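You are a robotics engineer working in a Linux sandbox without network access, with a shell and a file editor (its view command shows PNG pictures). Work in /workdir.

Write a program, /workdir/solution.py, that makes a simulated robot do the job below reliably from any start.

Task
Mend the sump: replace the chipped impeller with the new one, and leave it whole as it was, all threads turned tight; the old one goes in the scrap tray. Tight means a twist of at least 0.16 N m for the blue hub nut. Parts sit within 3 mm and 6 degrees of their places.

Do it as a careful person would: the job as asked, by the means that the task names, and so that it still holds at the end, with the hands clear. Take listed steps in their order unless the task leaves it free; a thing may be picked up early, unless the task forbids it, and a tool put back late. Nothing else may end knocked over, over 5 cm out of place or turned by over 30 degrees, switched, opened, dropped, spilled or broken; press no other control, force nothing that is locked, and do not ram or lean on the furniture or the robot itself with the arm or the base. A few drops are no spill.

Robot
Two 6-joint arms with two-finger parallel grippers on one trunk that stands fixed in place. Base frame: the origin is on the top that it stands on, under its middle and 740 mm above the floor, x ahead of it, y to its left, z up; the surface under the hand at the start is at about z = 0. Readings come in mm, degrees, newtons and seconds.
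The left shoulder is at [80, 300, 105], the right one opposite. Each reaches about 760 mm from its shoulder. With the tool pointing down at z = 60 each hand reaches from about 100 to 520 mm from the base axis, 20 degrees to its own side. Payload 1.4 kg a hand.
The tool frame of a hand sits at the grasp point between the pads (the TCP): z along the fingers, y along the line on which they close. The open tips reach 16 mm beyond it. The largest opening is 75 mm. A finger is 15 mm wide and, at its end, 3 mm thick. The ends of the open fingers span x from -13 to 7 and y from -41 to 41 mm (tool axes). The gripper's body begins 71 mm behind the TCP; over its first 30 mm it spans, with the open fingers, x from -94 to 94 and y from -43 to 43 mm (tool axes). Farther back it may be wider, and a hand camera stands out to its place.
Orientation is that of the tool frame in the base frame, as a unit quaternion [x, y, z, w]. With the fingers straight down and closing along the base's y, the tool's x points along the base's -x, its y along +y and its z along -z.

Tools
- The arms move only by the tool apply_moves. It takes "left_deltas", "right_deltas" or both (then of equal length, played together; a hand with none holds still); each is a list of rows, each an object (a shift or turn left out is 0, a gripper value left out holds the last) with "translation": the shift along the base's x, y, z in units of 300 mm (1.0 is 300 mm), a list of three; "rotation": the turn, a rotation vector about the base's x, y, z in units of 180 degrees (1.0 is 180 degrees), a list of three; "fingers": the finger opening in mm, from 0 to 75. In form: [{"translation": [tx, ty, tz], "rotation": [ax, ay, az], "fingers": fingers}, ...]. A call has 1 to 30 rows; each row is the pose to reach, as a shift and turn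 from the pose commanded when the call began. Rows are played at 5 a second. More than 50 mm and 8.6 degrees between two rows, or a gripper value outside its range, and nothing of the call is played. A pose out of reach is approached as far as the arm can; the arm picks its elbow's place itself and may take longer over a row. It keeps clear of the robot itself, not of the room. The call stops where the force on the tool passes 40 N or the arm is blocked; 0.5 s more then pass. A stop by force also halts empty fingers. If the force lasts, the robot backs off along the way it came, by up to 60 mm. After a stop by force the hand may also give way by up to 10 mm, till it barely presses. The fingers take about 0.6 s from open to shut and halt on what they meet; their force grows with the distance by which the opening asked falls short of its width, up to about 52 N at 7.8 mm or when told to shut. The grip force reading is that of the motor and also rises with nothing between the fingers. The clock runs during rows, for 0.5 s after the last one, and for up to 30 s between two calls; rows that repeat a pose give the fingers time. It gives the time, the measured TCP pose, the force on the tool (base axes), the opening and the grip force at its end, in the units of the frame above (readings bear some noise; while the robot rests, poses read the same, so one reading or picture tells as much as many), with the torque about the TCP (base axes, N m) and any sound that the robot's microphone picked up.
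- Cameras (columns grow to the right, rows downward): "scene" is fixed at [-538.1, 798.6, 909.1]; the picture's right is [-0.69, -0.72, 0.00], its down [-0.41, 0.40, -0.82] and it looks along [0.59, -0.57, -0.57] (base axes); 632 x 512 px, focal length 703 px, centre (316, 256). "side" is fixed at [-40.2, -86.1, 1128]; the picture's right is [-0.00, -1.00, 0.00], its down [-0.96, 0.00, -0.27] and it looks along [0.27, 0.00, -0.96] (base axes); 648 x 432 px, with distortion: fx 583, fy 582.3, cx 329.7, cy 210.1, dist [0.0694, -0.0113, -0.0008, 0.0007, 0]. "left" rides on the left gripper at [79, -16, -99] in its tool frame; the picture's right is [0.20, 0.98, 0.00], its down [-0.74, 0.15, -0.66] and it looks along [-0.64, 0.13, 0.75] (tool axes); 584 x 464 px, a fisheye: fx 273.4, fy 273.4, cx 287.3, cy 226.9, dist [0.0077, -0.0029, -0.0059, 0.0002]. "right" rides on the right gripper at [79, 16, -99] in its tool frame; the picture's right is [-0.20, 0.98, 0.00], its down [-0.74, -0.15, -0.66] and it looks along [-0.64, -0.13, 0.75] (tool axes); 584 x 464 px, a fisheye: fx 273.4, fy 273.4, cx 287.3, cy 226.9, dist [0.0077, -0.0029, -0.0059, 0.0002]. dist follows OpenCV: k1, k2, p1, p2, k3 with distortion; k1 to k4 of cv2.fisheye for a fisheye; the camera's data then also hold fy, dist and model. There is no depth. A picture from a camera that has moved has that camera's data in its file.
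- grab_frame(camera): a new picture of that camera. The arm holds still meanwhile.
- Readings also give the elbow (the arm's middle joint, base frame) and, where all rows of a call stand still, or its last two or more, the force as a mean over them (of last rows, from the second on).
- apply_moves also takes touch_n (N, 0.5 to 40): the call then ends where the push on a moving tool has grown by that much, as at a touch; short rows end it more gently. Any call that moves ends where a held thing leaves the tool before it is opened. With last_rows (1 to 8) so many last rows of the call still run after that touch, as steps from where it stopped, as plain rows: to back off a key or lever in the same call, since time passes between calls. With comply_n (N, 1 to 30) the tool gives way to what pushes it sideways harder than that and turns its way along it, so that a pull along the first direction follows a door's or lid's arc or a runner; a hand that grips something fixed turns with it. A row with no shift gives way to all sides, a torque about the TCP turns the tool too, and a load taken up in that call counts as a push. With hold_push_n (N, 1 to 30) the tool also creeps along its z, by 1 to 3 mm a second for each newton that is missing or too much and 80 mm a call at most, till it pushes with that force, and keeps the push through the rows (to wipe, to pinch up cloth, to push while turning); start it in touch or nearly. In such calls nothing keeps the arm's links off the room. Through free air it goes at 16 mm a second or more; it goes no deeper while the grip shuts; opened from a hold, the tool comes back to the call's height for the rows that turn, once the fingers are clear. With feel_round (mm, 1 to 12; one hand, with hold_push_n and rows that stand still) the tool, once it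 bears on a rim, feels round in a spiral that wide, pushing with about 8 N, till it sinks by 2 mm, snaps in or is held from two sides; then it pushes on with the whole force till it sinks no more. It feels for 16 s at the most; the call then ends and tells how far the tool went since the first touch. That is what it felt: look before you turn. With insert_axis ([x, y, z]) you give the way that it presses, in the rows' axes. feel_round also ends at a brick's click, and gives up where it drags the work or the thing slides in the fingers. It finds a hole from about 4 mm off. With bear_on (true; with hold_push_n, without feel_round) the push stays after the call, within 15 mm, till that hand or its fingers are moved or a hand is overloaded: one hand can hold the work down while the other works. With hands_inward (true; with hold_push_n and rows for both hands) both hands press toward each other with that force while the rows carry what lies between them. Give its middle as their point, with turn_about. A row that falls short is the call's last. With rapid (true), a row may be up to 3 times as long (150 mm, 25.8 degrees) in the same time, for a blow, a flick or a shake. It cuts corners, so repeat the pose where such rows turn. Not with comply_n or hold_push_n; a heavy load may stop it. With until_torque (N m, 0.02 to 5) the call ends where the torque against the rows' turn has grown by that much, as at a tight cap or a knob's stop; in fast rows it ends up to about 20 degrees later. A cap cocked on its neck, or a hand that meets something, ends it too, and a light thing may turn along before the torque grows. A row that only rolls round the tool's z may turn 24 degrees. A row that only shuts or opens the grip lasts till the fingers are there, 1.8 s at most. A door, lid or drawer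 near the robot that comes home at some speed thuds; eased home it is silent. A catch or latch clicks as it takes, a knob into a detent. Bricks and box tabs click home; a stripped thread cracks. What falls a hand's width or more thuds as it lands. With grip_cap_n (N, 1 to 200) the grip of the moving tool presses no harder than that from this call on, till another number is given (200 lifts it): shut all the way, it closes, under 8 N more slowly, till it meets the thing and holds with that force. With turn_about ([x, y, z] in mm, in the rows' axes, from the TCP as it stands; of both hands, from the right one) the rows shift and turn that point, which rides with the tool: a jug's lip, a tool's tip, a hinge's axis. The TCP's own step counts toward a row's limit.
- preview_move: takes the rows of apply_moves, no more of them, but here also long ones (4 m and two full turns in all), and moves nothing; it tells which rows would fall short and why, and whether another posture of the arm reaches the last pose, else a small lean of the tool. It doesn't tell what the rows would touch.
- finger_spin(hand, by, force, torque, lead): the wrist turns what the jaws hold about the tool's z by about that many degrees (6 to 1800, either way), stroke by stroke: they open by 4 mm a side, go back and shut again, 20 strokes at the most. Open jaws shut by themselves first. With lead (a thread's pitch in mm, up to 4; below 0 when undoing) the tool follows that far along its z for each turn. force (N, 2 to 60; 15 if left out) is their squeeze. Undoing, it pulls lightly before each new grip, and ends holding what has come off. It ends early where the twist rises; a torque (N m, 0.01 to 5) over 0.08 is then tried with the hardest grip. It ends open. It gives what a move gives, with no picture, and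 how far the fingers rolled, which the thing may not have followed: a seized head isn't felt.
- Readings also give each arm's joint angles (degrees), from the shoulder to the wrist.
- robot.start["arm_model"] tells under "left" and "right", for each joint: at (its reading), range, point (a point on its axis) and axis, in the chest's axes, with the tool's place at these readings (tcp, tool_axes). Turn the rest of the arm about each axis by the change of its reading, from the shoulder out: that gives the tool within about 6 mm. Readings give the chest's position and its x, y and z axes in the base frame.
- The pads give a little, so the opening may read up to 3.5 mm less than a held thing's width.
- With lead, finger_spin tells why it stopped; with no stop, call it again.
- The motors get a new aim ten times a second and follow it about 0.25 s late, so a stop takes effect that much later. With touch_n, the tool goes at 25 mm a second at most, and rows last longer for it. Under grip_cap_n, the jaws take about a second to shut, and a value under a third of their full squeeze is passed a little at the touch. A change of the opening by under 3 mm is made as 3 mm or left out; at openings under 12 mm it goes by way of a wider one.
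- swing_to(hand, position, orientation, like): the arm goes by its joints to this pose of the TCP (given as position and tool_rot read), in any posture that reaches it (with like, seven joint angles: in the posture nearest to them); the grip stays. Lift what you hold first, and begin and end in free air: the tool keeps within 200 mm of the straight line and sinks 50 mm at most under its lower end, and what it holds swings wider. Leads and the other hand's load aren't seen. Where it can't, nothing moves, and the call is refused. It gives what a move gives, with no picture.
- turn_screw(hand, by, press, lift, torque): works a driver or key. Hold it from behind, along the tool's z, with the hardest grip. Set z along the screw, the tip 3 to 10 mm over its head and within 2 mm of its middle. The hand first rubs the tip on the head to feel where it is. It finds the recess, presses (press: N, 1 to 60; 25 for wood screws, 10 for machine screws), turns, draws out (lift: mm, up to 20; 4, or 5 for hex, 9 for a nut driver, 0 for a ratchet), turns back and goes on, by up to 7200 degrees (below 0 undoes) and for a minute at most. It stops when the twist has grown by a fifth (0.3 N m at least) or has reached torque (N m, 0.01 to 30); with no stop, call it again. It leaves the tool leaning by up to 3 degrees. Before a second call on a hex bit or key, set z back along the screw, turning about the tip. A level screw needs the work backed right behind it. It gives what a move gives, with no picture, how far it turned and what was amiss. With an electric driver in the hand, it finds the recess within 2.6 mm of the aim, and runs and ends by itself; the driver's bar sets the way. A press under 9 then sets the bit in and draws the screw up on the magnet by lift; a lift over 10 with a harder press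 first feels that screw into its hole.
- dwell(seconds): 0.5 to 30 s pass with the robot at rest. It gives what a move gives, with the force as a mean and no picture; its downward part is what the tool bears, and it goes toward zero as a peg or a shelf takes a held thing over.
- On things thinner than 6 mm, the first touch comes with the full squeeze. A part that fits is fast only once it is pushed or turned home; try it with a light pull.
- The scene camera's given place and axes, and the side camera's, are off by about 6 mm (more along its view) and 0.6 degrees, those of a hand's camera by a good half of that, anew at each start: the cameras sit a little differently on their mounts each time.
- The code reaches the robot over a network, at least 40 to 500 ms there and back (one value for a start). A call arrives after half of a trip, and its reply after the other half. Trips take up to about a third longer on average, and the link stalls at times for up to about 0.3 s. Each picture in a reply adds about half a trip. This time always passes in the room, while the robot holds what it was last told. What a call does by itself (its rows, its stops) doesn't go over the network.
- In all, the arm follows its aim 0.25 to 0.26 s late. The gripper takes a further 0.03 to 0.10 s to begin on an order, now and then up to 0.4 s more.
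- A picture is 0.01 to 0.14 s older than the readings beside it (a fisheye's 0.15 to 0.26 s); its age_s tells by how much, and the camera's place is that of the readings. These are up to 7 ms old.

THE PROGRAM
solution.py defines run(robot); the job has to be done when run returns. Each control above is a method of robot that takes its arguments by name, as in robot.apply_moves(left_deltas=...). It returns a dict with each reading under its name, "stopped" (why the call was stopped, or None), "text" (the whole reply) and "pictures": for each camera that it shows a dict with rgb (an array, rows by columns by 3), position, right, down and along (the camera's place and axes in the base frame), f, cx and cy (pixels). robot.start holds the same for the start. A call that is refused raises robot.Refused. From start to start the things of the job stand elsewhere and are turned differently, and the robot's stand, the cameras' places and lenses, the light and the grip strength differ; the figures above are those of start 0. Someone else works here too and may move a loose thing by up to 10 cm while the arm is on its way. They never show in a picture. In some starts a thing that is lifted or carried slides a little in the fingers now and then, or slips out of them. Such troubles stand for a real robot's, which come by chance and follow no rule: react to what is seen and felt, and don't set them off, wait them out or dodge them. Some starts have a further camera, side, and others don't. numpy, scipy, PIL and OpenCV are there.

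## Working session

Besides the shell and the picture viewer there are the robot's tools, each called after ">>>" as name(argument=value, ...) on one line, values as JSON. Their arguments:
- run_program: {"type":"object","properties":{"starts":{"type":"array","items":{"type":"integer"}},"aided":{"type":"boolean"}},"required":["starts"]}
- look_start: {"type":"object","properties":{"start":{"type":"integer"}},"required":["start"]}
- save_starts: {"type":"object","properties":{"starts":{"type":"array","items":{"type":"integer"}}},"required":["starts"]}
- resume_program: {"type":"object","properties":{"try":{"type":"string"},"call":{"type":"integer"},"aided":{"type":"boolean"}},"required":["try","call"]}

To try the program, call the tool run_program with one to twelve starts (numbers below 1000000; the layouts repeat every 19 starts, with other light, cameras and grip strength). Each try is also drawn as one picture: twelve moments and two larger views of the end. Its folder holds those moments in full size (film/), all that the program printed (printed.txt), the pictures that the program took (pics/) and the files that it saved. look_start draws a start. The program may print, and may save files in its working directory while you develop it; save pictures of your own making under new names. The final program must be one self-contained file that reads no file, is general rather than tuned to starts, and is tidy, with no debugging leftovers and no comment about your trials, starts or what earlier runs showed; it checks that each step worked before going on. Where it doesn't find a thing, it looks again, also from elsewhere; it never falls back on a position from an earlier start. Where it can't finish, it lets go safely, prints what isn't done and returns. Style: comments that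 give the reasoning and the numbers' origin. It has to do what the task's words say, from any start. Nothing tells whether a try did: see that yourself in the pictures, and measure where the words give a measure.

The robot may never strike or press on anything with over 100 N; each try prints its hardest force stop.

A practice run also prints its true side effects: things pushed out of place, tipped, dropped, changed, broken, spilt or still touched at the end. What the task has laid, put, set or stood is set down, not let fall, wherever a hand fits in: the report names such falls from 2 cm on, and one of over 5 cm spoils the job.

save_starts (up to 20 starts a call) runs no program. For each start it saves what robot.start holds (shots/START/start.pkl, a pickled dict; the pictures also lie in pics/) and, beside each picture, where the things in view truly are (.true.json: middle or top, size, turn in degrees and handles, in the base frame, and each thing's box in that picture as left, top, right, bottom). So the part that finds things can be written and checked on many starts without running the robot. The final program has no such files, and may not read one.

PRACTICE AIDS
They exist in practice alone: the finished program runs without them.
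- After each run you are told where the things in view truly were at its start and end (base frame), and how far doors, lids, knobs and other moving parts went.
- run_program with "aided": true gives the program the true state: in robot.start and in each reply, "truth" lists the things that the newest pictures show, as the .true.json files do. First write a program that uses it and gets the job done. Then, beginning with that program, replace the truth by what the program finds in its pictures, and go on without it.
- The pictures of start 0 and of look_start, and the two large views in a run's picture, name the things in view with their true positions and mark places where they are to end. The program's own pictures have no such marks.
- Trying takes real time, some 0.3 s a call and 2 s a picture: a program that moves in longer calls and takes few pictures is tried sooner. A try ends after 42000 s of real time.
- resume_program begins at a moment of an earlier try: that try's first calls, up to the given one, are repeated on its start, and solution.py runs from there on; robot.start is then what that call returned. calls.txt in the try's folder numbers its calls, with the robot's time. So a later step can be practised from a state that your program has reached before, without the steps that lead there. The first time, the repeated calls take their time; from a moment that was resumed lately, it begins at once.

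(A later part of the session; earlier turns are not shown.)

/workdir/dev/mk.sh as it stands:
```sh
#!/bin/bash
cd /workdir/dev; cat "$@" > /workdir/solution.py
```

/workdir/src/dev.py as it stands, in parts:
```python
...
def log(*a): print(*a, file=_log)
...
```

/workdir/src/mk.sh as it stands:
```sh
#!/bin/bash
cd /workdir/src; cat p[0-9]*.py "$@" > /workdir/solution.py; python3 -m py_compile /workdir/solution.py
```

>>> run_program(starts=[0,1,2,3,5,6,7,8,9,10], aided=true)

```text
start 0: the program ran to its end; ended at 55 s after 58 calls; force stops 0; side effects: none; picture: runs/023_start0/film.png
truly, at the start (base frame, mm): new impeller middle [83.0, 150.0, 11.0], turned 133.0 degrees; filter screen middle [283.0, 60.0, 83.0], turned -90.0 degrees; spare spray arm middle [283.0, 60.0, 104.0], turned -90.0 degrees; blue hub nut middle [283.0, 60.0, 125.0], turned -90.0 degrees; scrap tray top [314.0, -146.0, 4.0], turned 109.0 degrees; sump leaflet middle [506.0, -240.0, 133.0], turned -89.0 degrees; white key cap middle [348.0, 450.0, 14.0], turned -95.0 degrees; scrap tray middle [314.0, -146.0, 13.0], turned -71.0 degrees; purple key cap middle [348.0, 510.0, 14.0], turned -85.0 degrees; panel fascia middle [233.0, 475.0, 21.0], turned -92.0 degrees; thumb nut middle [418.0, 540.0, 8.0], turned -90.0 degrees; red key cap middle [348.0, 570.0, 14.0], turned -100.0 degrees; thumb nut middle [418.0, 610.0, 8.0], turned -90.0 degrees; green key cap middle [348.0, 630.0, 14.0], turned -80.0 degrees; grey bonnet middle [173.0, -600.0, 30.0], turned -90.0 degrees
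truly, at the end (base frame, mm): new impeller middle [83.0, 150.0, 11.0], turned 133.0 degrees; filter screen middle [283.0, 60.0, 83.0], turned -90.0 degrees; spare spray arm middle [283.0, 60.0, 104.0], turned -90.0 degrees; blue hub nut middle [283.0, 60.0, 125.0], turned -90.0 degrees; scrap tray top [314.0, -146.0, 4.0], turned 109.0 degrees; panel fascia middle [233.0, 475.0, 21.0], turned -92.0 degrees; white key cap middle [348.0, 450.0, 14.0], turned -95.0 degrees; purple key cap middle [348.0, 510.0, 14.0], turned -85.0 degrees; sump leaflet middle [506.0, -240.0, 133.0], turned -89.0 degrees; scrap tray middle [314.0, -146.0, 13.0], turned -71.0 degrees; red key cap middle [348.0, 570.0, 14.0], turned -100.0 degrees; thumb nut middle [418.0, 540.0, 8.0], turned -90.0 degrees; grey bonnet middle [173.0, -600.0, 30.0], turned -90.0 degrees; green key cap middle [348.0, 630.0, 14.0], turned -80.0 degrees; thumb nut middle [418.0, 610.0, 8.0], turned -90.0 degrees; steel plunger middle [83.0, -618.0, 25.0], turned -90.0 degrees

start 1: the program ran to its end; ended at 73 s after 128 calls; force stops 0; side effects: none; picture: runs/023_start1/film.png
truly, at the start (base frame, mm): new impeller middle [311.0, 137.0, 11.0], turned -41.0 degrees; filter screen middle [233.0, -40.0, 83.0], turned -90.0 degrees; spare spray arm middle [233.0, -40.0, 104.0], turned -90.0 degrees; blue hub nut middle [233.0, -40.0, 125.0], turned -90.0 degrees; scrap tray top [238.0, -238.0, 4.0], turned 103.0 degrees; scrap tray middle [238.0, -238.0, 13.0], turned -77.0 degrees; white key cap middle [298.0, 350.0, 14.0], turned -95.0 degrees; sump leaflet middle [478.0, -366.0, 133.0], turned -86.0 degrees; thumb nut middle [368.0, 440.0, 8.0], turned -90.0 degrees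; purple key cap middle [298.0, 410.0, 14.0], turned -85.0 degrees; red key cap middle [298.0, 470.0, 14.0], turned -100.0 degrees; thumb nut middle [368.0, 510.0, 8.0], turned -90.0 degrees; panel fascia middle [183.0, 375.0, 21.0], turned -92.0 degrees; green key cap middle [298.0, 530.0, 14.0], turned -80.0 degrees; panel leaflet middle [522.0, 700.0, 133.0], turned -90.0 degrees
truly, at the end (base frame, mm): new impeller middle [311.0, 137.0, 11.0], turned -41.0 degrees; filter screen middle [233.0, -40.0, 83.0], turned -90.0 degrees; spare spray arm middle [233.0, -40.0, 104.0], turned -90.0 degrees; blue hub nut middle [233.0, -40.0, 125.0], turned -90.0 degrees; scrap tray top [238.0, -238.0, 4.0], turned 103.0 degrees; white key cap middle [298.0, 350.0, 14.0], turned -95.0 degrees; purple key cap middle [298.0, 410.0, 14.0], turned -85.0 degrees; panel fascia middle [183.0, 375.0, 21.0], turned -92.0 degrees; red key cap middle [298.0, 470.0, 14.0], turned -100.0 degrees; scrap tray middle [238.0, -238.0, 13.0], turned -77.0 degrees; thumb nut middle [368.0, 440.0, 8.0], turned -90.0 degrees; sump leaflet middle [478.0, -366.0, 133.0], turned -86.0 degrees; green key cap middle [298.0, 530.0, 14.0], turned -80.0 degrees; grey bonnet middle [123.0, -700.0, 30.0], turned -90.0 degrees; panel leaflet middle [522.0, 700.0, 133.0], turned -90.0 degrees

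start 2: the program ran to its end; ended at 55 s after 56 calls; force stops 0; side effects: none; picture: runs/023_start2/film.png
truly, at the start (base frame, mm): new impeller middle [248.0, 273.0, 11.0], turned 157.0 degrees; filter screen middle [283.0, 60.0, 83.0], turned -90.0 degrees; spare spray arm middle [283.0, 60.0, 104.0], turned -90.0 degrees; blue hub nut middle [283.0, 60.0, 125.0], turned -90.0 degrees; scrap tray top [245.0, -247.0, 4.0], turned 63.0 degrees; sump leaflet middle [552.0, -264.0, 133.0], turned -86.0 degrees; white key cap middle [348.0, 450.0, 14.0], turned -95.0 degrees; scrap tray middle [245.0, -247.0, 13.0], turned -117.0 degrees; purple key cap middle [348.0, 510.0, 14.0], turned -85.0 degrees; panel fascia middle [233.0, 475.0, 21.0], turned -92.0 degrees; thumb nut middle [418.0, 540.0, 8.0], turned -90.0 degrees; red key cap middle [348.0, 570.0, 14.0], turned -100.0 degrees; thumb nut middle [418.0, 610.0, 8.0], turned -90.0 degrees; green key cap middle [348.0, 630.0, 14.0], turned -80.0 degrees; grey bonnet middle [173.0, -600.0, 30.0], turned -90.0 degrees
truly, at the end (base frame, mm): new impeller middle [248.0, 273.0, 11.0], turned 157.0 degrees; filter screen middle [283.0, 60.0, 83.0], turned -90.0 degrees; spare spray arm middle [283.0, 60.0, 104.0], turned -90.0 degrees; blue hub nut middle [283.0, 60.0, 125.0], turned -90.0 degrees; scrap tray top [245.0, -247.0, 4.0], turned 63.0 degrees; white key cap middle [348.0, 450.0, 14.0], turned -95.0 degrees; panel fascia middle [233.0, 475.0, 21.0], turned -92.0 degrees; scrap tray middle [245.0, -247.0, 13.0], turned -117.0 degrees; purple key cap middle [348.0, 510.0, 14.0], turned -85.0 degrees; red key cap middle [348.0, 570.0, 14.0], turned -100.0 degrees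; sump leaflet middle [552.0, -264.0, 133.0], turned -86.0 degrees; grey bonnet middle [173.0, -600.0, 30.0], turned -90.0 degrees; green key cap middle [348.0, 630.0, 14.0], turned -80.0 degrees; thumb nut middle [418.0, 610.0, 8.0], turned -90.0 degrees; steel plunger middle [83.0, -618.0, 25.0], turned -90.0 degrees; grey bonnet middle [173.0, -685.0, 30.0], turned -90.0 degrees

start 3: the program ran to its end; ended at 56 s after 58 calls; force stops 0; side effects: none; picture: runs/023_start3/film.png
truly, at the start (base frame, mm): new impeller middle [446.0, 260.0, 11.0], turned -143.0 degrees; filter screen middle [333.0, 60.0, 83.0], turned -90.0 degrees; spare spray arm middle [333.0, 60.0, 104.0], turned -90.0 degrees; blue hub nut middle [333.0, 60.0, 125.0], turned -90.0 degrees; scrap tray top [271.0, -165.0, 4.0], turned 112.0 degrees; white key cap middle [398.0, 450.0, 14.0], turned -95.0 degrees; scrap tray middle [271.0, -165.0, 13.0], turned -68.0 degrees; panel fascia middle [283.0, 475.0, 21.0], turned -92.0 degrees; purple key cap middle [398.0, 510.0, 14.0], turned -85.0 degrees; sump leaflet middle [596.0, -158.0, 133.0], turned -96.0 degrees; thumb nut middle [468.0, 540.0, 8.0], turned -90.0 degrees; red key cap middle [398.0, 570.0, 14.0], turned -100.0 degrees; thumb nut middle [468.0, 610.0, 8.0], turned -90.0 degrees; green key cap middle [398.0, 630.0, 14.0], turned -80.0 degrees; grey bonnet middle [223.0, -600.0, 30.0], turned -90.0 degrees; steel plunger middle [133.0, -618.0, 25.0], turned -90.0 degrees
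truly, at the end (base frame, mm): new impeller middle [446.0, 260.0, 11.0], turned -143.0 degrees; filter screen middle [333.0, 60.0, 83.0], turned -90.0 degrees; spare spray arm middle [333.0, 60.0, 104.0], turned -90.0 degrees; blue hub nut middle [333.0, 60.0, 125.0], turned -90.0 degrees; scrap tray top [271.0, -165.0, 4.0], turned 112.0 degrees; panel fascia middle [283.0, 475.0, 21.0], turned -92.0 degrees; white key cap middle [398.0, 450.0, 14.0], turned -95.0 degrees; purple key cap middle [398.0, 510.0, 14.0], turned -85.0 degrees; scrap tray middle [271.0, -165.0, 13.0], turned -68.0 degrees; grey bonnet middle [223.0, -600.0, 30.0], turned -90.0 degrees; red key cap middle [398.0, 570.0, 14.0], turned -100.0 degrees; thumb nut middle [468.0, 540.0, 8.0], turned -90.0 degrees; steel plunger middle [133.0, -618.0, 25.0], turned -90.0 degrees; green key cap middle [398.0, 630.0, 14.0], turned -80.0 degrees; plunger block middle [133.0, -640.0, 8.0], turned -90.0 degrees; thumb nut middle [468.0, 610.0, 8.0], turned -90.0 degrees

start 5: the program ran to its end; ended at 86 s after 176 calls; force stops 0; side effects: none; picture: runs/023_start5/film.png
truly, at the start (base frame, mm): new impeller middle [64.0, 130.0, 11.0], turned 98.0 degrees; filter screen middle [233.0, 10.0, 83.0], turned -90.0 degrees; spare spray arm middle [233.0, 10.0, 104.0], turned -90.0 degrees; blue hub nut middle [233.0, 10.0, 125.0], turned -90.0 degrees; scrap tray top [238.0, -254.0, 4.0], turned 110.0 degrees; scrap tray middle [238.0, -254.0, 13.0], turned -70.0 degrees; white key cap middle [298.0, 400.0, 14.0], turned -95.0 degrees; sump leaflet middle [471.0, -210.0, 133.0], turned -88.0 degrees; purple key cap middle [298.0, 460.0, 14.0], turned -85.0 degrees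; thumb nut middle [368.0, 490.0, 8.0], turned -90.0 degrees; panel fascia middle [183.0, 425.0, 21.0], turned -92.0 degrees; red key cap middle [298.0, 520.0, 14.0], turned -100.0 degrees; thumb nut middle [368.0, 560.0, 8.0], turned -90.0 degrees; green key cap middle [298.0, 580.0, 14.0], turned -80.0 degrees
truly, at the end (base frame, mm): new impeller middle [64.0, 130.0, 11.0], turned 98.0 degrees; filter screen middle [233.0, 10.0, 83.0], turned -90.0 degrees; spare spray arm middle [233.0, 10.0, 104.0], turned -90.0 degrees; blue hub nut middle [233.0, 10.0, 125.0], turned -90.0 degrees; scrap tray top [238.0, -254.0, 4.0], turned 110.0 degrees; white key cap middle [298.0, 400.0, 14.0], turned -95.0 degrees; panel fascia middle [183.0, 425.0, 21.0], turned -92.0 degrees; purple key cap middle [298.0, 460.0, 14.0], turned -85.0 degrees; scrap tray middle [238.0, -254.0, 13.0], turned -70.0 degrees; red key cap middle [298.0, 520.0, 14.0], turned -100.0 degrees; thumb nut middle [368.0, 490.0, 8.0], turned -90.0 degrees; sump leaflet middle [471.0, -210.0, 133.0], turned -88.0 degrees; green key cap middle [298.0, 580.0, 14.0], turned -80.0 degrees; thumb nut middle [368.0, 560.0, 8.0], turned -90.0 degrees; grey bonnet middle [123.0, -650.0, 30.0], turned -90.0 degrees; steel plunger middle [33.0, -668.0, 25.0], turned -90.0 degrees

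start 6: the program ran to its end; ended at 62 s after 61 calls; force stops 0; side effects: none; picture: runs/023_start6/film.png
truly, at the start (base frame, mm): new impeller middle [176.0, 212.0, 11.0], turned 53.0 degrees; filter screen middle [283.0, 60.0, 83.0], turned -90.0 degrees; spare spray arm middle [283.0, 60.0, 104.0], turned -90.0 degrees; blue hub nut middle [283.0, 60.0, 125.0], turned -90.0 degrees; scrap tray top [233.0, -224.0, 4.0], turned 61.0 degrees; sump leaflet middle [549.0, -280.0, 133.0], turned -88.0 degrees; white key cap middle [348.0, 450.0, 14.0], turned -95.0 degrees; scrap tray middle [233.0, -224.0, 13.0], turned -119.0 degrees; purple key cap middle [348.0, 510.0, 14.0], turned -85.0 degrees; panel fascia middle [233.0, 475.0, 21.0], turned -92.0 degrees; thumb nut middle [418.0, 540.0, 8.0], turned -90.0 degrees; red key cap middle [348.0, 570.0, 14.0], turned -100.0 degrees; thumb nut middle [418.0, 610.0, 8.0], turned -90.0 degrees; green key cap middle [348.0, 630.0, 14.0], turned -80.0 degrees; grey bonnet middle [173.0, -600.0, 30.0], turned -90.0 degrees
truly, at the end (base frame, mm): new impeller middle [176.0, 212.0, 11.0], turned 53.0 degrees; filter screen middle [283.0, 60.0, 83.0], turned -90.0 degrees; spare spray arm middle [283.0, 60.0, 104.0], turned -90.0 degrees; blue hub nut middle [283.0, 60.0, 125.0], turned -90.0 degrees; scrap tray top [233.0, -224.0, 4.0], turned 61.0 degrees; panel fascia middle [233.0, 475.0, 21.0], turned -92.0 degrees; white key cap middle [348.0, 450.0, 14.0], turned -95.0 degrees; scrap tray middle [233.0, -224.0, 13.0], turned -119.0 degrees; purple key cap middle [348.0, 510.0, 14.0], turned -85.0 degrees; red key cap middle [348.0, 570.0, 14.0], turned -100.0 degrees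; sump leaflet middle [549.0, -280.0, 133.0], turned -88.0 degrees; thumb nut middle [418.0, 540.0, 8.0], turned -90.0 degrees; grey bonnet middle [173.0, -600.0, 30.0], turned -90.0 degrees; green key cap middle [348.0, 630.0, 14.0], turned -80.0 degrees; thumb nut middle [418.0, 610.0, 8.0], turned -90.0 degrees; steel plunger middle [83.0, -618.0, 25.0], turned -90.0 degrees

start 7: the program ran to its end; ended at 54 s after 58 calls; force stops 0; side effects: none; picture: runs/023_start7/film.png
truly, at the start (base frame, mm): new impeller middle [224.0, 183.0, 11.0], turned -132.0 degrees; filter screen middle [233.0, 10.0, 83.0], turned -90.0 degrees; spare spray arm middle [233.0, 10.0, 104.0], turned -90.0 degrees; blue hub nut middle [233.0, 10.0, 125.0], turned -90.0 degrees; scrap tray top [234.0, -231.0, 4.0], turned 85.0 degrees; sump leaflet middle [478.0, -322.0, 133.0], turned -95.0 degrees; white key cap middle [298.0, 400.0, 14.0], turned -95.0 degrees; scrap tray middle [234.0, -231.0, 13.0], turned -95.0 degrees; purple key cap middle [298.0, 460.0, 14.0], turned -85.0 degrees; thumb nut middle [368.0, 490.0, 8.0], turned -90.0 degrees; panel fascia middle [183.0, 425.0, 21.0], turned -92.0 degrees; red key cap middle [298.0, 520.0, 14.0], turned -100.0 degrees; thumb nut middle [368.0, 560.0, 8.0], turned -90.0 degrees; green key cap middle [298.0, 580.0, 14.0], turned -80.0 degrees
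truly, at the end (base frame, mm): new impeller middle [224.0, 183.0, 11.0], turned -132.0 degrees; filter screen middle [233.0, 10.0, 83.0], turned -90.0 degrees; spare spray arm middle [233.0, 10.0, 104.0], turned -90.0 degrees; blue hub nut middle [233.0, 10.0, 125.0], turned -90.0 degrees; scrap tray top [234.0, -231.0, 4.0], turned 85.0 degrees; white key cap middle [298.0, 400.0, 14.0], turned -95.0 degrees; panel fascia middle [183.0, 425.0, 21.0], turned -92.0 degrees; purple key cap middle [298.0, 460.0, 14.0], turned -85.0 degrees; scrap tray middle [234.0, -231.0, 13.0], turned -95.0 degrees; sump leaflet middle [478.0, -322.0, 133.0], turned -95.0 degrees; red key cap middle [298.0, 520.0, 14.0], turned -100.0 degrees; thumb nut middle [368.0, 490.0, 8.0], turned -90.0 degrees; green key cap middle [298.0, 580.0, 14.0], turned -80.0 degrees; thumb nut middle [368.0, 560.0, 8.0], turned -90.0 degrees; grey bonnet middle [123.0, -650.0, 30.0], turned -90.0 degrees; steel plunger middle [33.0, -668.0, 25.0], turned -90.0 degrees

start 8: the program ran to its end; ended at 95 s after 89 calls; force stops 0; side effects: none; picture: runs/023_start8/film.png
truly, at the start (base frame, mm): new impeller middle [100.0, 114.0, 11.0], turned -22.0 degrees; filter screen middle [333.0, 10.0, 83.0], turned -90.0 degrees; spare spray arm middle [333.0, 10.0, 104.0], turned -90.0 degrees; blue hub nut middle [333.0, 10.0, 125.0], turned -90.0 degrees; scrap tray top [297.0, -162.0, 4.0], turned 87.0 degrees; white key cap middle [398.0, 400.0, 14.0], turned -95.0 degrees; purple key cap middle [398.0, 460.0, 14.0], turned -85.0 degrees; panel fascia middle [283.0, 425.0, 21.0], turned -92.0 degrees; scrap tray middle [297.0, -162.0, 13.0], turned -93.0 degrees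; sump leaflet middle [603.0, -225.0, 133.0], turned -94.0 degrees; thumb nut middle [468.0, 490.0, 8.0], turned -90.0 degrees; red key cap middle [398.0, 520.0, 14.0], turned -100.0 degrees; thumb nut middle [468.0, 560.0, 8.0], turned -90.0 degrees; green key cap middle [398.0, 580.0, 14.0], turned -80.0 degrees; grey bonnet middle [223.0, -650.0, 30.0], turned -90.0 degrees
truly, at the end (base frame, mm): new impeller middle [100.0, 114.0, 11.0], turned -22.0 degrees; filter screen middle [333.0, 10.0, 83.0], turned -90.0 degrees; spare spray arm middle [333.0, 10.0, 104.0], turned -90.0 degrees; blue hub nut middle [333.0, 10.0, 125.0], turned -90.0 degrees; scrap tray top [297.0, -162.0, 4.0], turned 87.0 degrees; panel fascia middle [283.0, 425.0, 21.0], turned -92.0 degrees; white key cap middle [398.0, 400.0, 14.0], turned -95.0 degrees; purple key cap middle [398.0, 460.0, 14.0], turned -85.0 degrees; scrap tray middle [297.0, -162.0, 13.0], turned -93.0 degrees; red key cap middle [398.0, 520.0, 14.0], turned -100.0 degrees; thumb nut middle [468.0, 490.0, 8.0], turned -90.0 degrees; green key cap middle [398.0, 580.0, 14.0], turned -80.0 degrees; thumb nut middle [468.0, 560.0, 8.0], turned -90.0 degrees; grey bonnet middle [223.0, -650.0, 30.0], turned -90.0 degrees; sump leaflet middle [603.0, -225.0, 133.0], turned -94.0 degrees; steel plunger middle [133.0, -668.0, 25.0], turned -90.0 degrees

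start 9: the program ran to its end; ended at 59 s after 76 calls; force stops 0; side effects: none; picture: runs/023_start9/film.png
truly, at the start (base frame, mm): new impeller middle [143.0, 201.0, 11.0], turned 73.0 degrees; filter screen middle [333.0, 10.0, 83.0], turned -90.0 degrees; spare spray arm middle [333.0, 10.0, 104.0], turned -90.0 degrees; blue hub nut middle [333.0, 10.0, 125.0], turned -90.0 degrees; scrap tray top [387.0, -288.0, 4.0], turned 90.0 degrees; scrap tray middle [387.0, -288.0, 13.0], turned -90.0 degrees; white key cap middle [398.0, 400.0, 14.0], turned -95.0 degrees; sump leaflet middle [579.0, -276.0, 133.0], turned -93.0 degrees; purple key cap middle [398.0, 460.0, 14.0], turned -85.0 degrees; panel fascia middle [283.0, 425.0, 21.0], turned -92.0 degrees; thumb nut middle [468.0, 490.0, 8.0], turned -90.0 degrees; red key cap middle [398.0, 520.0, 14.0], turned -100.0 degrees; thumb nut middle [468.0, 560.0, 8.0], turned -90.0 degrees; green key cap middle [398.0, 580.0, 14.0], turned -80.0 degrees; grey bonnet middle [223.0, -650.0, 30.0], turned -90.0 degrees
truly, at the end (base frame, mm): new impeller middle [143.0, 201.0, 11.0], turned 73.0 degrees; filter screen middle [333.0, 10.0, 83.0], turned -90.0 degrees; spare spray arm middle [333.0, 10.0, 104.0], turned -90.0 degrees; blue hub nut middle [333.0, 10.0, 125.0], turned -90.0 degrees; scrap tray top [387.0, -288.0, 4.0], turned 90.0 degrees; panel fascia middle [283.0, 425.0, 21.0], turned -92.0 degrees; scrap tray middle [387.0, -288.0, 13.0], turned -90.0 degrees; white key cap middle [398.0, 400.0, 14.0], turned -95.0 degrees; purple key cap middle [398.0, 460.0, 14.0], turned -85.0 degrees; red key cap middle [398.0, 520.0, 14.0], turned -100.0 degrees; thumb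 nut middle [468.0, 490.0, 8.0], turned -90.0 degrees; sump leaflet middle [579.0, -276.0, 133.0], turned -93.0 degrees; thumb nut middle [468.0, 560.0, 8.0], turned -90.0 degrees; grey bonnet middle [223.0, -650.0, 30.0], turned -90.0 degrees; steel plunger middle [133.0, -668.0, 25.0], turned -90.0 degrees; plunger block middle [133.0, -690.0, 8.0], turned -90.0 degrees

start 10: the program ran to its end; ended at 100 s after 221 calls; force stops 0; side effects: none; picture: runs/023_start10/film.png
truly, at the start (base frame, mm): new impeller middle [159.0, 127.0, 11.0], turned 118.0 degrees; filter screen middle [233.0, -90.0, 83.0], turned -90.0 degrees; spare spray arm middle [233.0, -90.0, 104.0], turned -90.0 degrees; blue hub nut middle [233.0, -90.0, 125.0], turned -90.0 degrees; scrap tray top [238.0, -326.0, 4.0], turned 57.0 degrees; white key cap middle [298.0, 300.0, 14.0], turned -95.0 degrees; scrap tray middle [238.0, -326.0, 13.0], turned -123.0 degrees; thumb nut middle [368.0, 390.0, 8.0], turned -90.0 degrees; purple key cap middle [298.0, 360.0, 14.0], turned -85.0 degrees; sump leaflet middle [467.0, -324.0, 133.0], turned -85.0 degrees; red key cap middle [298.0, 420.0, 14.0], turned -100.0 degrees; thumb nut middle [368.0, 460.0, 8.0], turned -90.0 degrees; green key cap middle [298.0, 480.0, 14.0], turned -80.0 degrees; panel fascia middle [183.0, 325.0, 21.0], turned -92.0 degrees; panel leaflet middle [522.0, 650.0, 133.0], turned -90.0 degrees
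truly, at the end (base frame, mm): new impeller middle [159.0, 127.0, 11.0], turned 118.0 degrees; filter screen middle [233.0, -90.0, 83.0], turned -90.0 degrees; spare spray arm middle [233.0, -90.0, 104.0], turned -90.0 degrees; blue hub nut middle [233.0, -90.0, 125.0], turned -90.0 degrees; scrap tray top [238.0, -326.0, 4.0], turned 57.0 degrees; purple key cap middle [298.0, 360.0, 14.0], turned -85.0 degrees; white key cap middle [298.0, 300.0, 14.0], turned -95.0 degrees; red key cap middle [298.0, 420.0, 14.0], turned -100.0 degrees; scrap tray middle [238.0, -326.0, 13.0], turned -123.0 degrees; thumb nut middle [368.0, 390.0, 8.0], turned -90.0 degrees; panel fascia middle [183.0, 325.0, 21.0], turned -92.0 degrees; green key cap middle [298.0, 480.0, 14.0], turned -80.0 degrees; sump leaflet middle [467.0, -324.0, 133.0], turned -85.0 degrees; thumb nut middle [368.0, 460.0, 8.0], turned -90.0 degrees; panel leaflet middle [522.0, 650.0, 133.0], turned -90.0 degrees
```

```bash
cd /workdir; cat > dev/plans.sh <<'E'
for d in "$@"; do echo "== $d refused $(grep -c refused $d/log.txt) unsighted $(grep -c 'LOOK.*False' $d/log.txt) $(tail -1 $d/log.txt | cut -c1-40)"; grep FIND $d/log.txt | cut -c1-60; grep PLAN $d/log.txt | tail -8 | head -5 | cut -c7-;  grep -A30 Traceback $d/log.txt | tail -3; done
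E
bash dev/plans.sh runs/023_*
```

```text
== runs/023_start0 refused 2 unsighted 1 real 62.906946420669556 cpu 7.708784727
  FIND new impeller True [-201.8   90.2    0.5] yaw -0.0 sha
  FIND scrap tray True [  30.9 -207.7   -0.2] yaw -71.2 tray
 hub nut left cost 4.9 from [  0.   0. 115.] to [-150.  -45.    0.] yaws 15 -75 tilt 0 cpu 0.2
 spray arm left cost 6.1 from [ 0.  0. 94.] to [ 75. 180.   0.] yaws -90 -15 tilt 0 cpu 0.1
 filter screen left cost 2.5 from [ 0.  0. 72.] to [135. 300.   0.] yaws -75 15 tilt 0 cpu 0.1
 chipped impeller right cost 2.6 from [  0. -46.  47.] to [  31. -208.    4.] yaws 15 34 tilt 0 cpu 0.1
 new impeller left cost 4.9 from [-202.   90.    1.] to [  0. -46.  47.] yaws -75 15 tilt 0 cpu 0.1
== runs/023_start1 refused 37 unsighted 1 real 103.36377000808716 cpu 21.896770807
  FIND new impeller True [ 79.2 176.4  -3. ] yaw -0.0 shape:
  FIND scrap tray True [  10.  -200.7   -6.7] yaw -76.6 tray
 hub nut right cost 6.0 from [  0.   0. 115.] to [-150.   90.    0.] yaws 120 90 tilt 0 cpu 0.2
 spray arm right cost 6.5 from [ 0.  0. 94.] to [  15. -450.    0.] yaws 90 -45 tilt 0 cpu 1.4
 filter screen right cost 7.3 from [ 0.  0. 72.] to [210.   0.   0.] yaws 90 -30 tilt 0 cpu 0.4
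 chipped impeller right cost 5.0 from [  0. -46.  47.] to [  10. -201.   -3.] yaws 15 13 tilt 0 cpu 0.1
 new impeller left cost 6.7 from [ 79. 176.  -3.] to [  0. -46.  47.] yaws -30 15 tilt 0 cpu 0.4
== runs/023_start10 refused 78 unsighted 1 real 124.27350664138794 cpu 21.204132113
  FIND new impeller True [-74.5 218.9  -0.4] yaw -0.0 shape:
  FIND scrap tray True [   6.6 -240.7   -6.2] yaw 57.1 tray_
 hub nut right cost 6.6 from [  0.   0. 115.] to [-105.  150.    0.] yaws 105 75 tilt 0 cpu 0.3
 spray arm right cost 6.4 from [ 0.  0. 94.] to [  15. -420.    0.] yaws 90 -45 tilt 0 cpu 1.2
 filter screen left cost 5.9 from [ 0.  0. 72.] to [ 90. 225.   0.] yaws -75 -30 tilt 9 cpu 0.3
 chipped impeller right cost 5.1 from [  0. -46.  47.] to [   7. -241.   -2.] yaws 15 -3 tilt 0 cpu 0.1
 new impeller right cost 4.0 from [-74. 219.  -0.] to [  0. -46.  47.] yaws 60 15 tilt 0 cpu 0.2
== runs/023_start2 refused 0 unsighted 1 real 65.67077827453613 cpu 8.899885519
  FIND new impeller True [-34.5 213.4  -0.7] yaw -0.0 shape:
  FIND scrap tray True [ -37.8 -311.2    1.2] yaw 63.2 tray_
 hub nut left cost 7.2 from [  0.   0. 115.] to [150.  75.   0.] yaws 15 -30 tilt 0 cpu 0.3
 spray arm left cost 6.4 from [ 0.  0. 94.] to [-150.  -60.    0.] yaws -90 -90 tilt 0 cpu 0.1
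 filter screen left cost 0.6 from [ 0.  0. 72.] to [105. 225.   0.] yaws -45 -0 tilt 0 cpu 0.1
 chipped impeller right cost 5.2 from [  0. -46.  47.] to [ -38. -311.    5.] yaws 15 18 tilt 0 cpu 0.1
 new impeller left cost 4.7 from [-34. 213.  -1.] to [  0. -46.  47.] yaws -15 -90 tilt 0 cpu 0.2
== runs/023_start3 refused 0 unsighted 0 real 73.0437548160553 cpu 10.986617401
  FIND new impeller True [119.5 200.1  -3.9] yaw -0.0 shape:
  FIND scrap tray True [ -61.2 -225.3   -4.8] yaw -68.3 tray
 hub nut left cost 9.2 from [  0.   0. 115.] to [ 30. 210.   0.] yaws 15 -0 tilt 6 cpu 0.3
 spray arm left cost 11.0 from [ 0.  0. 94.] to [-180.  -45.    0.] yaws -90 -90 tilt 6 cpu 0.1
 filter screen left cost 7.9 from [ 0.  0. 72.] to [180. 330.   0.] yaws -45 15 tilt 6 cpu 0.2
 chipped impeller right cost 5.0 from [  0. -46.  47.] to [ -61. -225.   -1.] yaws 15 37 tilt 3 cpu 0.3
 new impeller left cost 5.6 from [120. 200.  -4.] to [  0. -46.  47.] yaws -0 15 tilt 0 cpu 0.2
== runs/023_start5 refused 120 unsighted 1 real 99.66713404655457 cpu 10.360637749
  FIND new impeller True [-170.5  121.1    0.2] yaw -0.0 sha
  FIND scrap tray True [  10.8 -269.9  -10. ] yaw -69.9 tray
 hub nut right cost 7.8 from [  0.   0. 115.] to [  90. -150.    0.] yaws 120 60 tilt 3 cpu 0.3
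 spray arm left cost 8.0 from [ 0.  0. 94.] to [105. 165.   0.] yaws -90 -15 tilt 3 cpu 0.1
 filter screen left cost 2.7 from [ 0.  0. 72.] to [135. 300.   0.] yaws -135 0 tilt 0 cpu 0.2
 chipped impeller right cost 5.8 from [  0. -46.  47.] to [  11. -270.   -6.] yaws 15 20 tilt 0 cpu 0.1
 new impeller left cost 4.8 from [-170.  121.    0.] to [  0. -46.  47.] yaws -90 -90 tilt 0 cpu 1.0
== runs/023_start6 refused 5 unsighted 1 real 69.82433342933655 cpu 10.547520113
  FIND new impeller True [-107.7  153.3   -0.8] yaw -0.0 sha
  FIND scrap tray True [ -49.8 -287.2   -1.6] yaw 60.9 tray_
 hub nut left cost 9.4 from [  0.   0. 115.] to [150.  90.   0.] yaws 15 -30 tilt 3 cpu 0.3
 spray arm left cost 6.5 from [ 0.  0. 94.] to [-150.  -60.    0.] yaws -90 -90 tilt 0 cpu 0.1
 filter screen left cost 1.7 from [ 0.  0. 72.] to [ 90. 225.   0.] yaws -90 -0 tilt 0 cpu 0.1
 chipped impeller right cost 5.6 from [  0. -46.  47.] to [ -50. -287.    2.] yaws 15 31 tilt 0 cpu 0.1
 new impeller left cost 5.4 from [-108.  153.   -1.] to [  0. -46.  47.] yaws -15 15 tilt 0 cpu 0.3
== runs/023_start7 refused 0 unsighted 1 real 66.5075294971466 cpu 9.256598189
  FIND new impeller True [ -8.9 174.2  -1.1] yaw -0.0 shape:
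  FIND scrap tray True [   3.  -244.1   -3.2] yaw 85.3 tray_
 hub nut right cost 7.2 from [  0.   0. 115.] to [  90. -150.    0.] yaws 120 45 tilt 3 cpu 0.3
 spray arm left cost 6.3 from [ 0.  0. 94.] to [135. 180.   0.] yaws -90 -30 tilt 0 cpu 0.1
 filter screen left cost 2.4 from [ 0.  0. 72.] to [165. 315.   0.] yaws -105 0 tilt 0 cpu 0.1
 chipped impeller right cost 5.4 from [  0. -46.  47.] to [   3. -244.    1.] yaws 15 25 tilt 0 cpu 0.1
 new impeller left cost 5.0 from [ -9. 174.  -1.] to [  0. -46.  47.] yaws -30 -90 tilt 0 cpu 0.3
== runs/023_start8 refused 18 unsighted 1 real 109.58057594299316 cpu 19.538787295
  FIND new impeller True [-234.7  104.5   -0.2] yaw -0.0 sha
  FIND scrap tray True [ -33.3 -179.    -5.5] yaw 87.5 tray_
 hub nut left cost 15.5 from [  0.   0. 115.] to [-225.    0.    0.] yaws 15 -90 tilt 15 cpu 0.6
 spray arm right cost 13.2 from [ 0.  0. 94.] to [-150.  -30.    0.] yaws 90 90 tilt 9 cpu 0.1
 filter screen left cost 7.4 from [ 0.  0. 72.] to [ 90. 225.   0.] yaws -45 -15 tilt 9 cpu 0.2
 chipped impeller right cost 2.6 from [  0. -46.  47.] to [ -33. -179.   -1.] yaws 15 28 tilt 0 cpu 0.1
 new impeller right cost 4.1 from [-235.  104.   -0.] to [  0. -46.  47.] yaws 90 15 tilt 0 cpu 0.2
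== runs/023_start9 refused 11 unsighted 0 real 77.54802298545837 cpu 13.430926853
  FIND new impeller True [-188.9  192.6   -4.3] yaw -0.0 sha
  FIND scrap tray True [  58.6 -302.5   -3.7] yaw 89.7 tray_
 hub nut right cost 11.9 from [  0.   0. 115.] to [  45. -195.    0.] yaws 105 30 tilt 9 cpu 0.3
 spray arm right cost 12.9 from [ 0.  0. 94.] to [-150.  -30.    0.] yaws 90 90 tilt 9 cpu 0.1
 filter screen left cost 7.4 from [ 0.  0. 72.] to [ 90. 225.   0.] yaws -45 -15 tilt 9 cpu 0.2
 chipped impeller right cost 2.4 from [  0. -46.  47.] to [  59. -303.    0.] yaws 15 -0 tilt 0 cpu 0.1
 new impeller left cost 9.4 from [-189.  193.   -4.] to [  0. -46.  47.] yaws -15 -90 tilt 6 cpu 0.9
```

```bash
cd /workdir/src; ./mk.sh dev.py
```

```text
(no output)
```

>>> run_program(starts=[0,3,10,13], aided=true)

```text
start 0: the program ran to its end; ended at 611 s after 392 calls; force stops 0; side effects: sump arm is still touched; picture: runs/024_start0/film.png
truly, at the start (base frame, mm): new impeller middle [83.0, 150.0, 11.0], turned 133.0 degrees; filter screen middle [283.0, 60.0, 83.0], turned -90.0 degrees; spare spray arm middle [283.0, 60.0, 104.0], turned -90.0 degrees; blue hub nut middle [283.0, 60.0, 125.0], turned -90.0 degrees; scrap tray top [314.0, -146.0, 4.0], turned 109.0 degrees; sump leaflet middle [506.0, -240.0, 133.0], turned -89.0 degrees; white key cap middle [348.0, 450.0, 14.0], turned -95.0 degrees; scrap tray middle [314.0, -146.0, 13.0], turned -71.0 degrees; purple key cap middle [348.0, 510.0, 14.0], turned -85.0 degrees; panel fascia middle [233.0, 475.0, 21.0], turned -92.0 degrees; thumb nut middle [418.0, 540.0, 8.0], turned -90.0 degrees; red key cap middle [348.0, 570.0, 14.0], turned -100.0 degrees; thumb nut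 middle [418.0, 610.0, 8.0], turned -90.0 degrees; green key cap middle [348.0, 630.0, 14.0], turned -80.0 degrees; grey bonnet middle [173.0, -600.0, 30.0], turned -90.0 degrees
truly, at the end (base frame, mm): new impeller middle [283.0, 14.0, 58.0], turned -135.0 degrees; filter screen middle [284.0, 60.0, 83.0], turned -90.0 degrees; spare spray arm middle [283.0, 57.0, 125.0], turned -90.0 degrees; blue hub nut middle [134.0, 16.0, 10.0], turned -66.0 degrees; chipped impeller middle [320.0, -148.0, 15.0], turned -70.0 degrees; scrap tray top [315.0, -147.0, 4.0], turned 109.0 degrees; scrap tray middle [315.0, -147.0, 13.0], turned -71.0 degrees; sump leaflet middle [506.0, -240.0, 133.0], turned -89.0 degrees; grey bonnet middle [173.0, -600.0, 30.0], turned -90.0 degrees; steel plunger middle [83.0, -618.0, 25.0], turned -90.0 degrees; grey bonnet middle [173.0, -685.0, 30.0], turned -90.0 degrees; plunger block middle [83.0, -640.0, 8.0], turned -90.0 degrees; steel plunger middle [83.0, -662.0, 25.0], turned -90.0 degrees; white key cap middle [348.0, 450.0, 14.0], turned -95.0 degrees; red diaphragm middle [3.0, -610.0, 8.0], turned -90.0 degrees; panel fascia middle [233.0, 475.0, 21.0], turned -92.0 degrees
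Traceback (most recent call last):
  File "solution.py", line 1485, in run
    try: _run(robot)
         ~~~~^^^^^^^
  File "solution.py", line 1425, in run
    job.put_on(part)
    ~~~~~~~~~~^^^^^^
  File "solution.py", line 1407, in put_on
    raise Mishap(f'the {part.name} stands on the post')
<run_path>.Mishap: the spray arm stands on the post

start 3: the program ran to its end; ended at 420 s after 216 calls; force stops 0; side effects: sump arm is still touched; picture: runs/024_start3/film.png
truly, at the start (base frame, mm): new impeller middle [446.0, 260.0, 11.0], turned -143.0 degrees; filter screen middle [333.0, 60.0, 83.0], turned -90.0 degrees; spare spray arm middle [333.0, 60.0, 104.0], turned -90.0 degrees; blue hub nut middle [333.0, 60.0, 125.0], turned -90.0 degrees; scrap tray top [271.0, -165.0, 4.0], turned 112.0 degrees; white key cap middle [398.0, 450.0, 14.0], turned -95.0 degrees; scrap tray middle [271.0, -165.0, 13.0], turned -68.0 degrees; panel fascia middle [283.0, 475.0, 21.0], turned -92.0 degrees; purple key cap middle [398.0, 510.0, 14.0], turned -85.0 degrees; sump leaflet middle [596.0, -158.0, 133.0], turned -96.0 degrees; thumb nut middle [468.0, 540.0, 8.0], turned -90.0 degrees; red key cap middle [398.0, 570.0, 14.0], turned -100.0 degrees; thumb nut middle [468.0, 610.0, 8.0], turned -90.0 degrees; green key cap middle [398.0, 630.0, 14.0], turned -80.0 degrees; grey bonnet middle [223.0, -600.0, 30.0], turned -90.0 degrees; steel plunger middle [133.0, -618.0, 25.0], turned -90.0 degrees
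truly, at the end (base frame, mm): new impeller middle [446.0, 260.0, 11.0], turned -143.0 degrees; filter screen middle [333.0, 60.0, 83.0], turned -90.0 degrees; spare spray arm middle [156.0, 17.0, 12.0], turned -90.0 degrees; blue hub nut middle [361.0, 270.0, 10.0], turned 7.0 degrees; scrap tray top [271.0, -165.0, 4.0], turned 112.0 degrees; scrap tray middle [271.0, -165.0, 13.0], turned -68.0 degrees; grey bonnet middle [223.0, -600.0, 30.0], turned -90.0 degrees; steel plunger middle [133.0, -618.0, 25.0], turned -90.0 degrees; plunger block middle [133.0, -640.0, 8.0], turned -90.0 degrees; grey bonnet middle [223.0, -685.0, 30.0], turned -90.0 degrees; steel plunger middle [133.0, -662.0, 25.0], turned -90.0 degrees; red diaphragm middle [53.0, -610.0, 8.0], turned -90.0 degrees; sump leaflet middle [596.0, -158.0, 133.0], turned -96.0 degrees
Traceback (most recent call last):
  File "solution.py", line 1485, in run
    try: _run(robot)
         ~~~~^^^^^^^
  File "solution.py", line 1421, in run
    job.take_off(part)
    ~~~~~~~~~~~~^^^^^^
  File "solution.py", line 1337, in take_off
    self.set_down(way.hand, way.goal, 'loose')
    ~~~~~~~~~~~~~^^^^^^^^^^^^^^^^^^^^^^^^^^^^^
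  File "solution.py", line 1259, in set_down
    raise Mishap(f'something is in the way of the {name}')
<run_path>.Mishap: something is in the way of the spray arm

start 10: the program ran to its end; ended at 486 s after 405 calls; force stops 0; side effects: filter screen is still touched; picture: runs/024_start10/film.png
truly, at the start (base frame, mm): new impeller middle [159.0, 127.0, 11.0], turned 118.0 degrees; filter screen middle [233.0, -90.0, 83.0], turned -90.0 degrees; spare spray arm middle [233.0, -90.0, 104.0], turned -90.0 degrees; blue hub nut middle [233.0, -90.0, 125.0], turned -90.0 degrees; scrap tray top [238.0, -326.0, 4.0], turned 57.0 degrees; white key cap middle [298.0, 300.0, 14.0], turned -95.0 degrees; scrap tray middle [238.0, -326.0, 13.0], turned -123.0 degrees; thumb nut middle [368.0, 390.0, 8.0], turned -90.0 degrees; purple key cap middle [298.0, 360.0, 14.0], turned -85.0 degrees; sump leaflet middle [467.0, -324.0, 133.0], turned -85.0 degrees; red key cap middle [298.0, 420.0, 14.0], turned -100.0 degrees; thumb nut middle [368.0, 460.0, 8.0], turned -90.0 degrees; green key cap middle [298.0, 480.0, 14.0], turned -80.0 degrees; panel fascia middle [183.0, 325.0, 21.0], turned -92.0 degrees; panel leaflet middle [522.0, 650.0, 133.0], turned -90.0 degrees
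truly, at the end (base frame, mm): new impeller middle [159.0, 127.0, 11.0], turned 118.0 degrees; debris cup middle [233.0, -44.0, 57.0], turned -90.0 degrees; filter screen middle [325.0, 133.0, 11.0], turned -45.0 degrees; spare spray arm middle [249.0, -494.0, 10.0], turned 135.0 degrees; blue hub nut middle [127.0, 59.0, 10.0], turned -23.0 degrees; chipped impeller middle [233.0, -136.0, 58.0], turned -90.0 degrees; scrap tray top [238.0, -326.0, 4.0], turned 57.0 degrees; white key cap middle [298.0, 300.0, 14.0], turned -95.0 degrees; scrap tray middle [238.0, -326.0, 13.0], turned -123.0 degrees; sump leaflet middle [467.0, -324.0, 133.0], turned -85.0 degrees; purple key cap middle [298.0, 360.0, 14.0], turned -85.0 degrees; panel fascia middle [183.0, 325.0, 21.0], turned -92.0 degrees; thumb nut middle [368.0, 390.0, 8.0], turned -90.0 degrees; red key cap middle [298.0, 420.0, 14.0], turned -100.0 degrees; grey bonnet middle [123.0, -750.0, 30.0], turned -90.0 degrees
Traceback (most recent call last):
  File "solution.py", line 1485, in run
    try: _run(robot)
         ~~~~^^^^^^^
  File "solution.py", line 1421, in run
    job.take_off(part)
    ~~~~~~~~~~~~^^^^^^
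  File "solution.py", line 1337, in take_off
    self.set_down(way.hand, way.goal, 'loose')
    ~~~~~~~~~~~~~^^^^^^^^^^^^^^^^^^^^^^^^^^^^^
  File "solution.py", line 1259, in set_down
    raise Mishap(f'something is in the way of the {name}')
<run_path>.Mishap: something is in the way of the filter screen

start 13: the program ran to its end; ended at 523 s after 883 calls; force stops 0; side effects: none; picture: runs/024_start13/film.png
truly, at the start (base frame, mm): new impeller middle [21.0, 173.0, 11.0], turned 14.0 degrees; filter screen middle [333.0, 110.0, 83.0], turned -90.0 degrees; spare spray arm middle [333.0, 110.0, 104.0], turned -90.0 degrees; blue hub nut middle [333.0, 110.0, 125.0], turned -90.0 degrees; scrap tray top [360.0, -156.0, 4.0], turned 61.0 degrees; scrap tray middle [360.0, -156.0, 13.0], turned -119.0 degrees; sump leaflet middle [563.0, -146.0, 133.0], turned -94.0 degrees; white key cap middle [398.0, 500.0, 14.0], turned -95.0 degrees; panel fascia middle [283.0, 525.0, 21.0], turned -92.0 degrees; purple key cap middle [398.0, 560.0, 14.0], turned -85.0 degrees; thumb nut middle [468.0, 590.0, 8.0], turned -90.0 degrees; grey bonnet middle [223.0, -550.0, 30.0], turned -90.0 degrees; red key cap middle [398.0, 620.0, 14.0], turned -100.0 degrees; thumb nut middle [468.0, 660.0, 8.0], turned -90.0 degrees; steel plunger middle [133.0, -568.0, 25.0], turned -90.0 degrees; grey bonnet middle [223.0, -635.0, 30.0], turned -90.0 degrees
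truly, at the end (base frame, mm): new impeller middle [21.0, 173.0, 11.0], turned 14.0 degrees; debris cup middle [333.0, 156.0, 57.0], turned -90.0 degrees; filter screen middle [198.0, -112.0, 11.0], turned -135.0 degrees; spare spray arm middle [353.0, 275.0, 10.0], turned 0.0 degrees; blue hub nut middle [183.0, 37.0, 10.0], turned -81.0 degrees; chipped impeller middle [333.0, 64.0, 58.0], turned -90.0 degrees; scrap tray top [360.0, -156.0, 4.0], turned 61.0 degrees; scrap tray middle [360.0, -156.0, 13.0], turned -119.0 degrees; grey bonnet middle [223.0, -550.0, 30.0], turned -90.0 degrees; steel plunger middle [133.0, -568.0, 25.0], turned -90.0 degrees; plunger block middle [133.0, -590.0, 8.0], turned -90.0 degrees; grey bonnet middle [223.0, -635.0, 30.0], turned -90.0 degrees; steel plunger middle [133.0, -612.0, 25.0], turned -90.0 degrees; red diaphragm middle [53.0, -560.0, 8.0], turned -90.0 degrees; sump leaflet middle [563.0, -146.0, 133.0], turned -94.0 degrees; valve leaflet middle [422.0, -760.0, 133.0], turned -90.0 degrees
Traceback (most recent call last):
  File "solution.py", line 1485, in run
    try: _run(robot)
         ~~~~^^^^^^^
  File "solution.py", line 1422, in run
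    job.scrap(bench.old)
    ~~~~~~~~~^^^^^^^^^^^
  File "solution.py", line 1341, in scrap
    way = self.reach_for(part, raised(bench.tray.pose, 4))
  File "solution.py", line 1213, in reach_for
    way = self.plan(part, goal)
  File "solution.py", line 1206, in plan
    raise Mishap(f'neither hand can take the {part.name} where it belongs')
<run_path>.Mishap: neither hand can take the chipped impeller where it belongs
```

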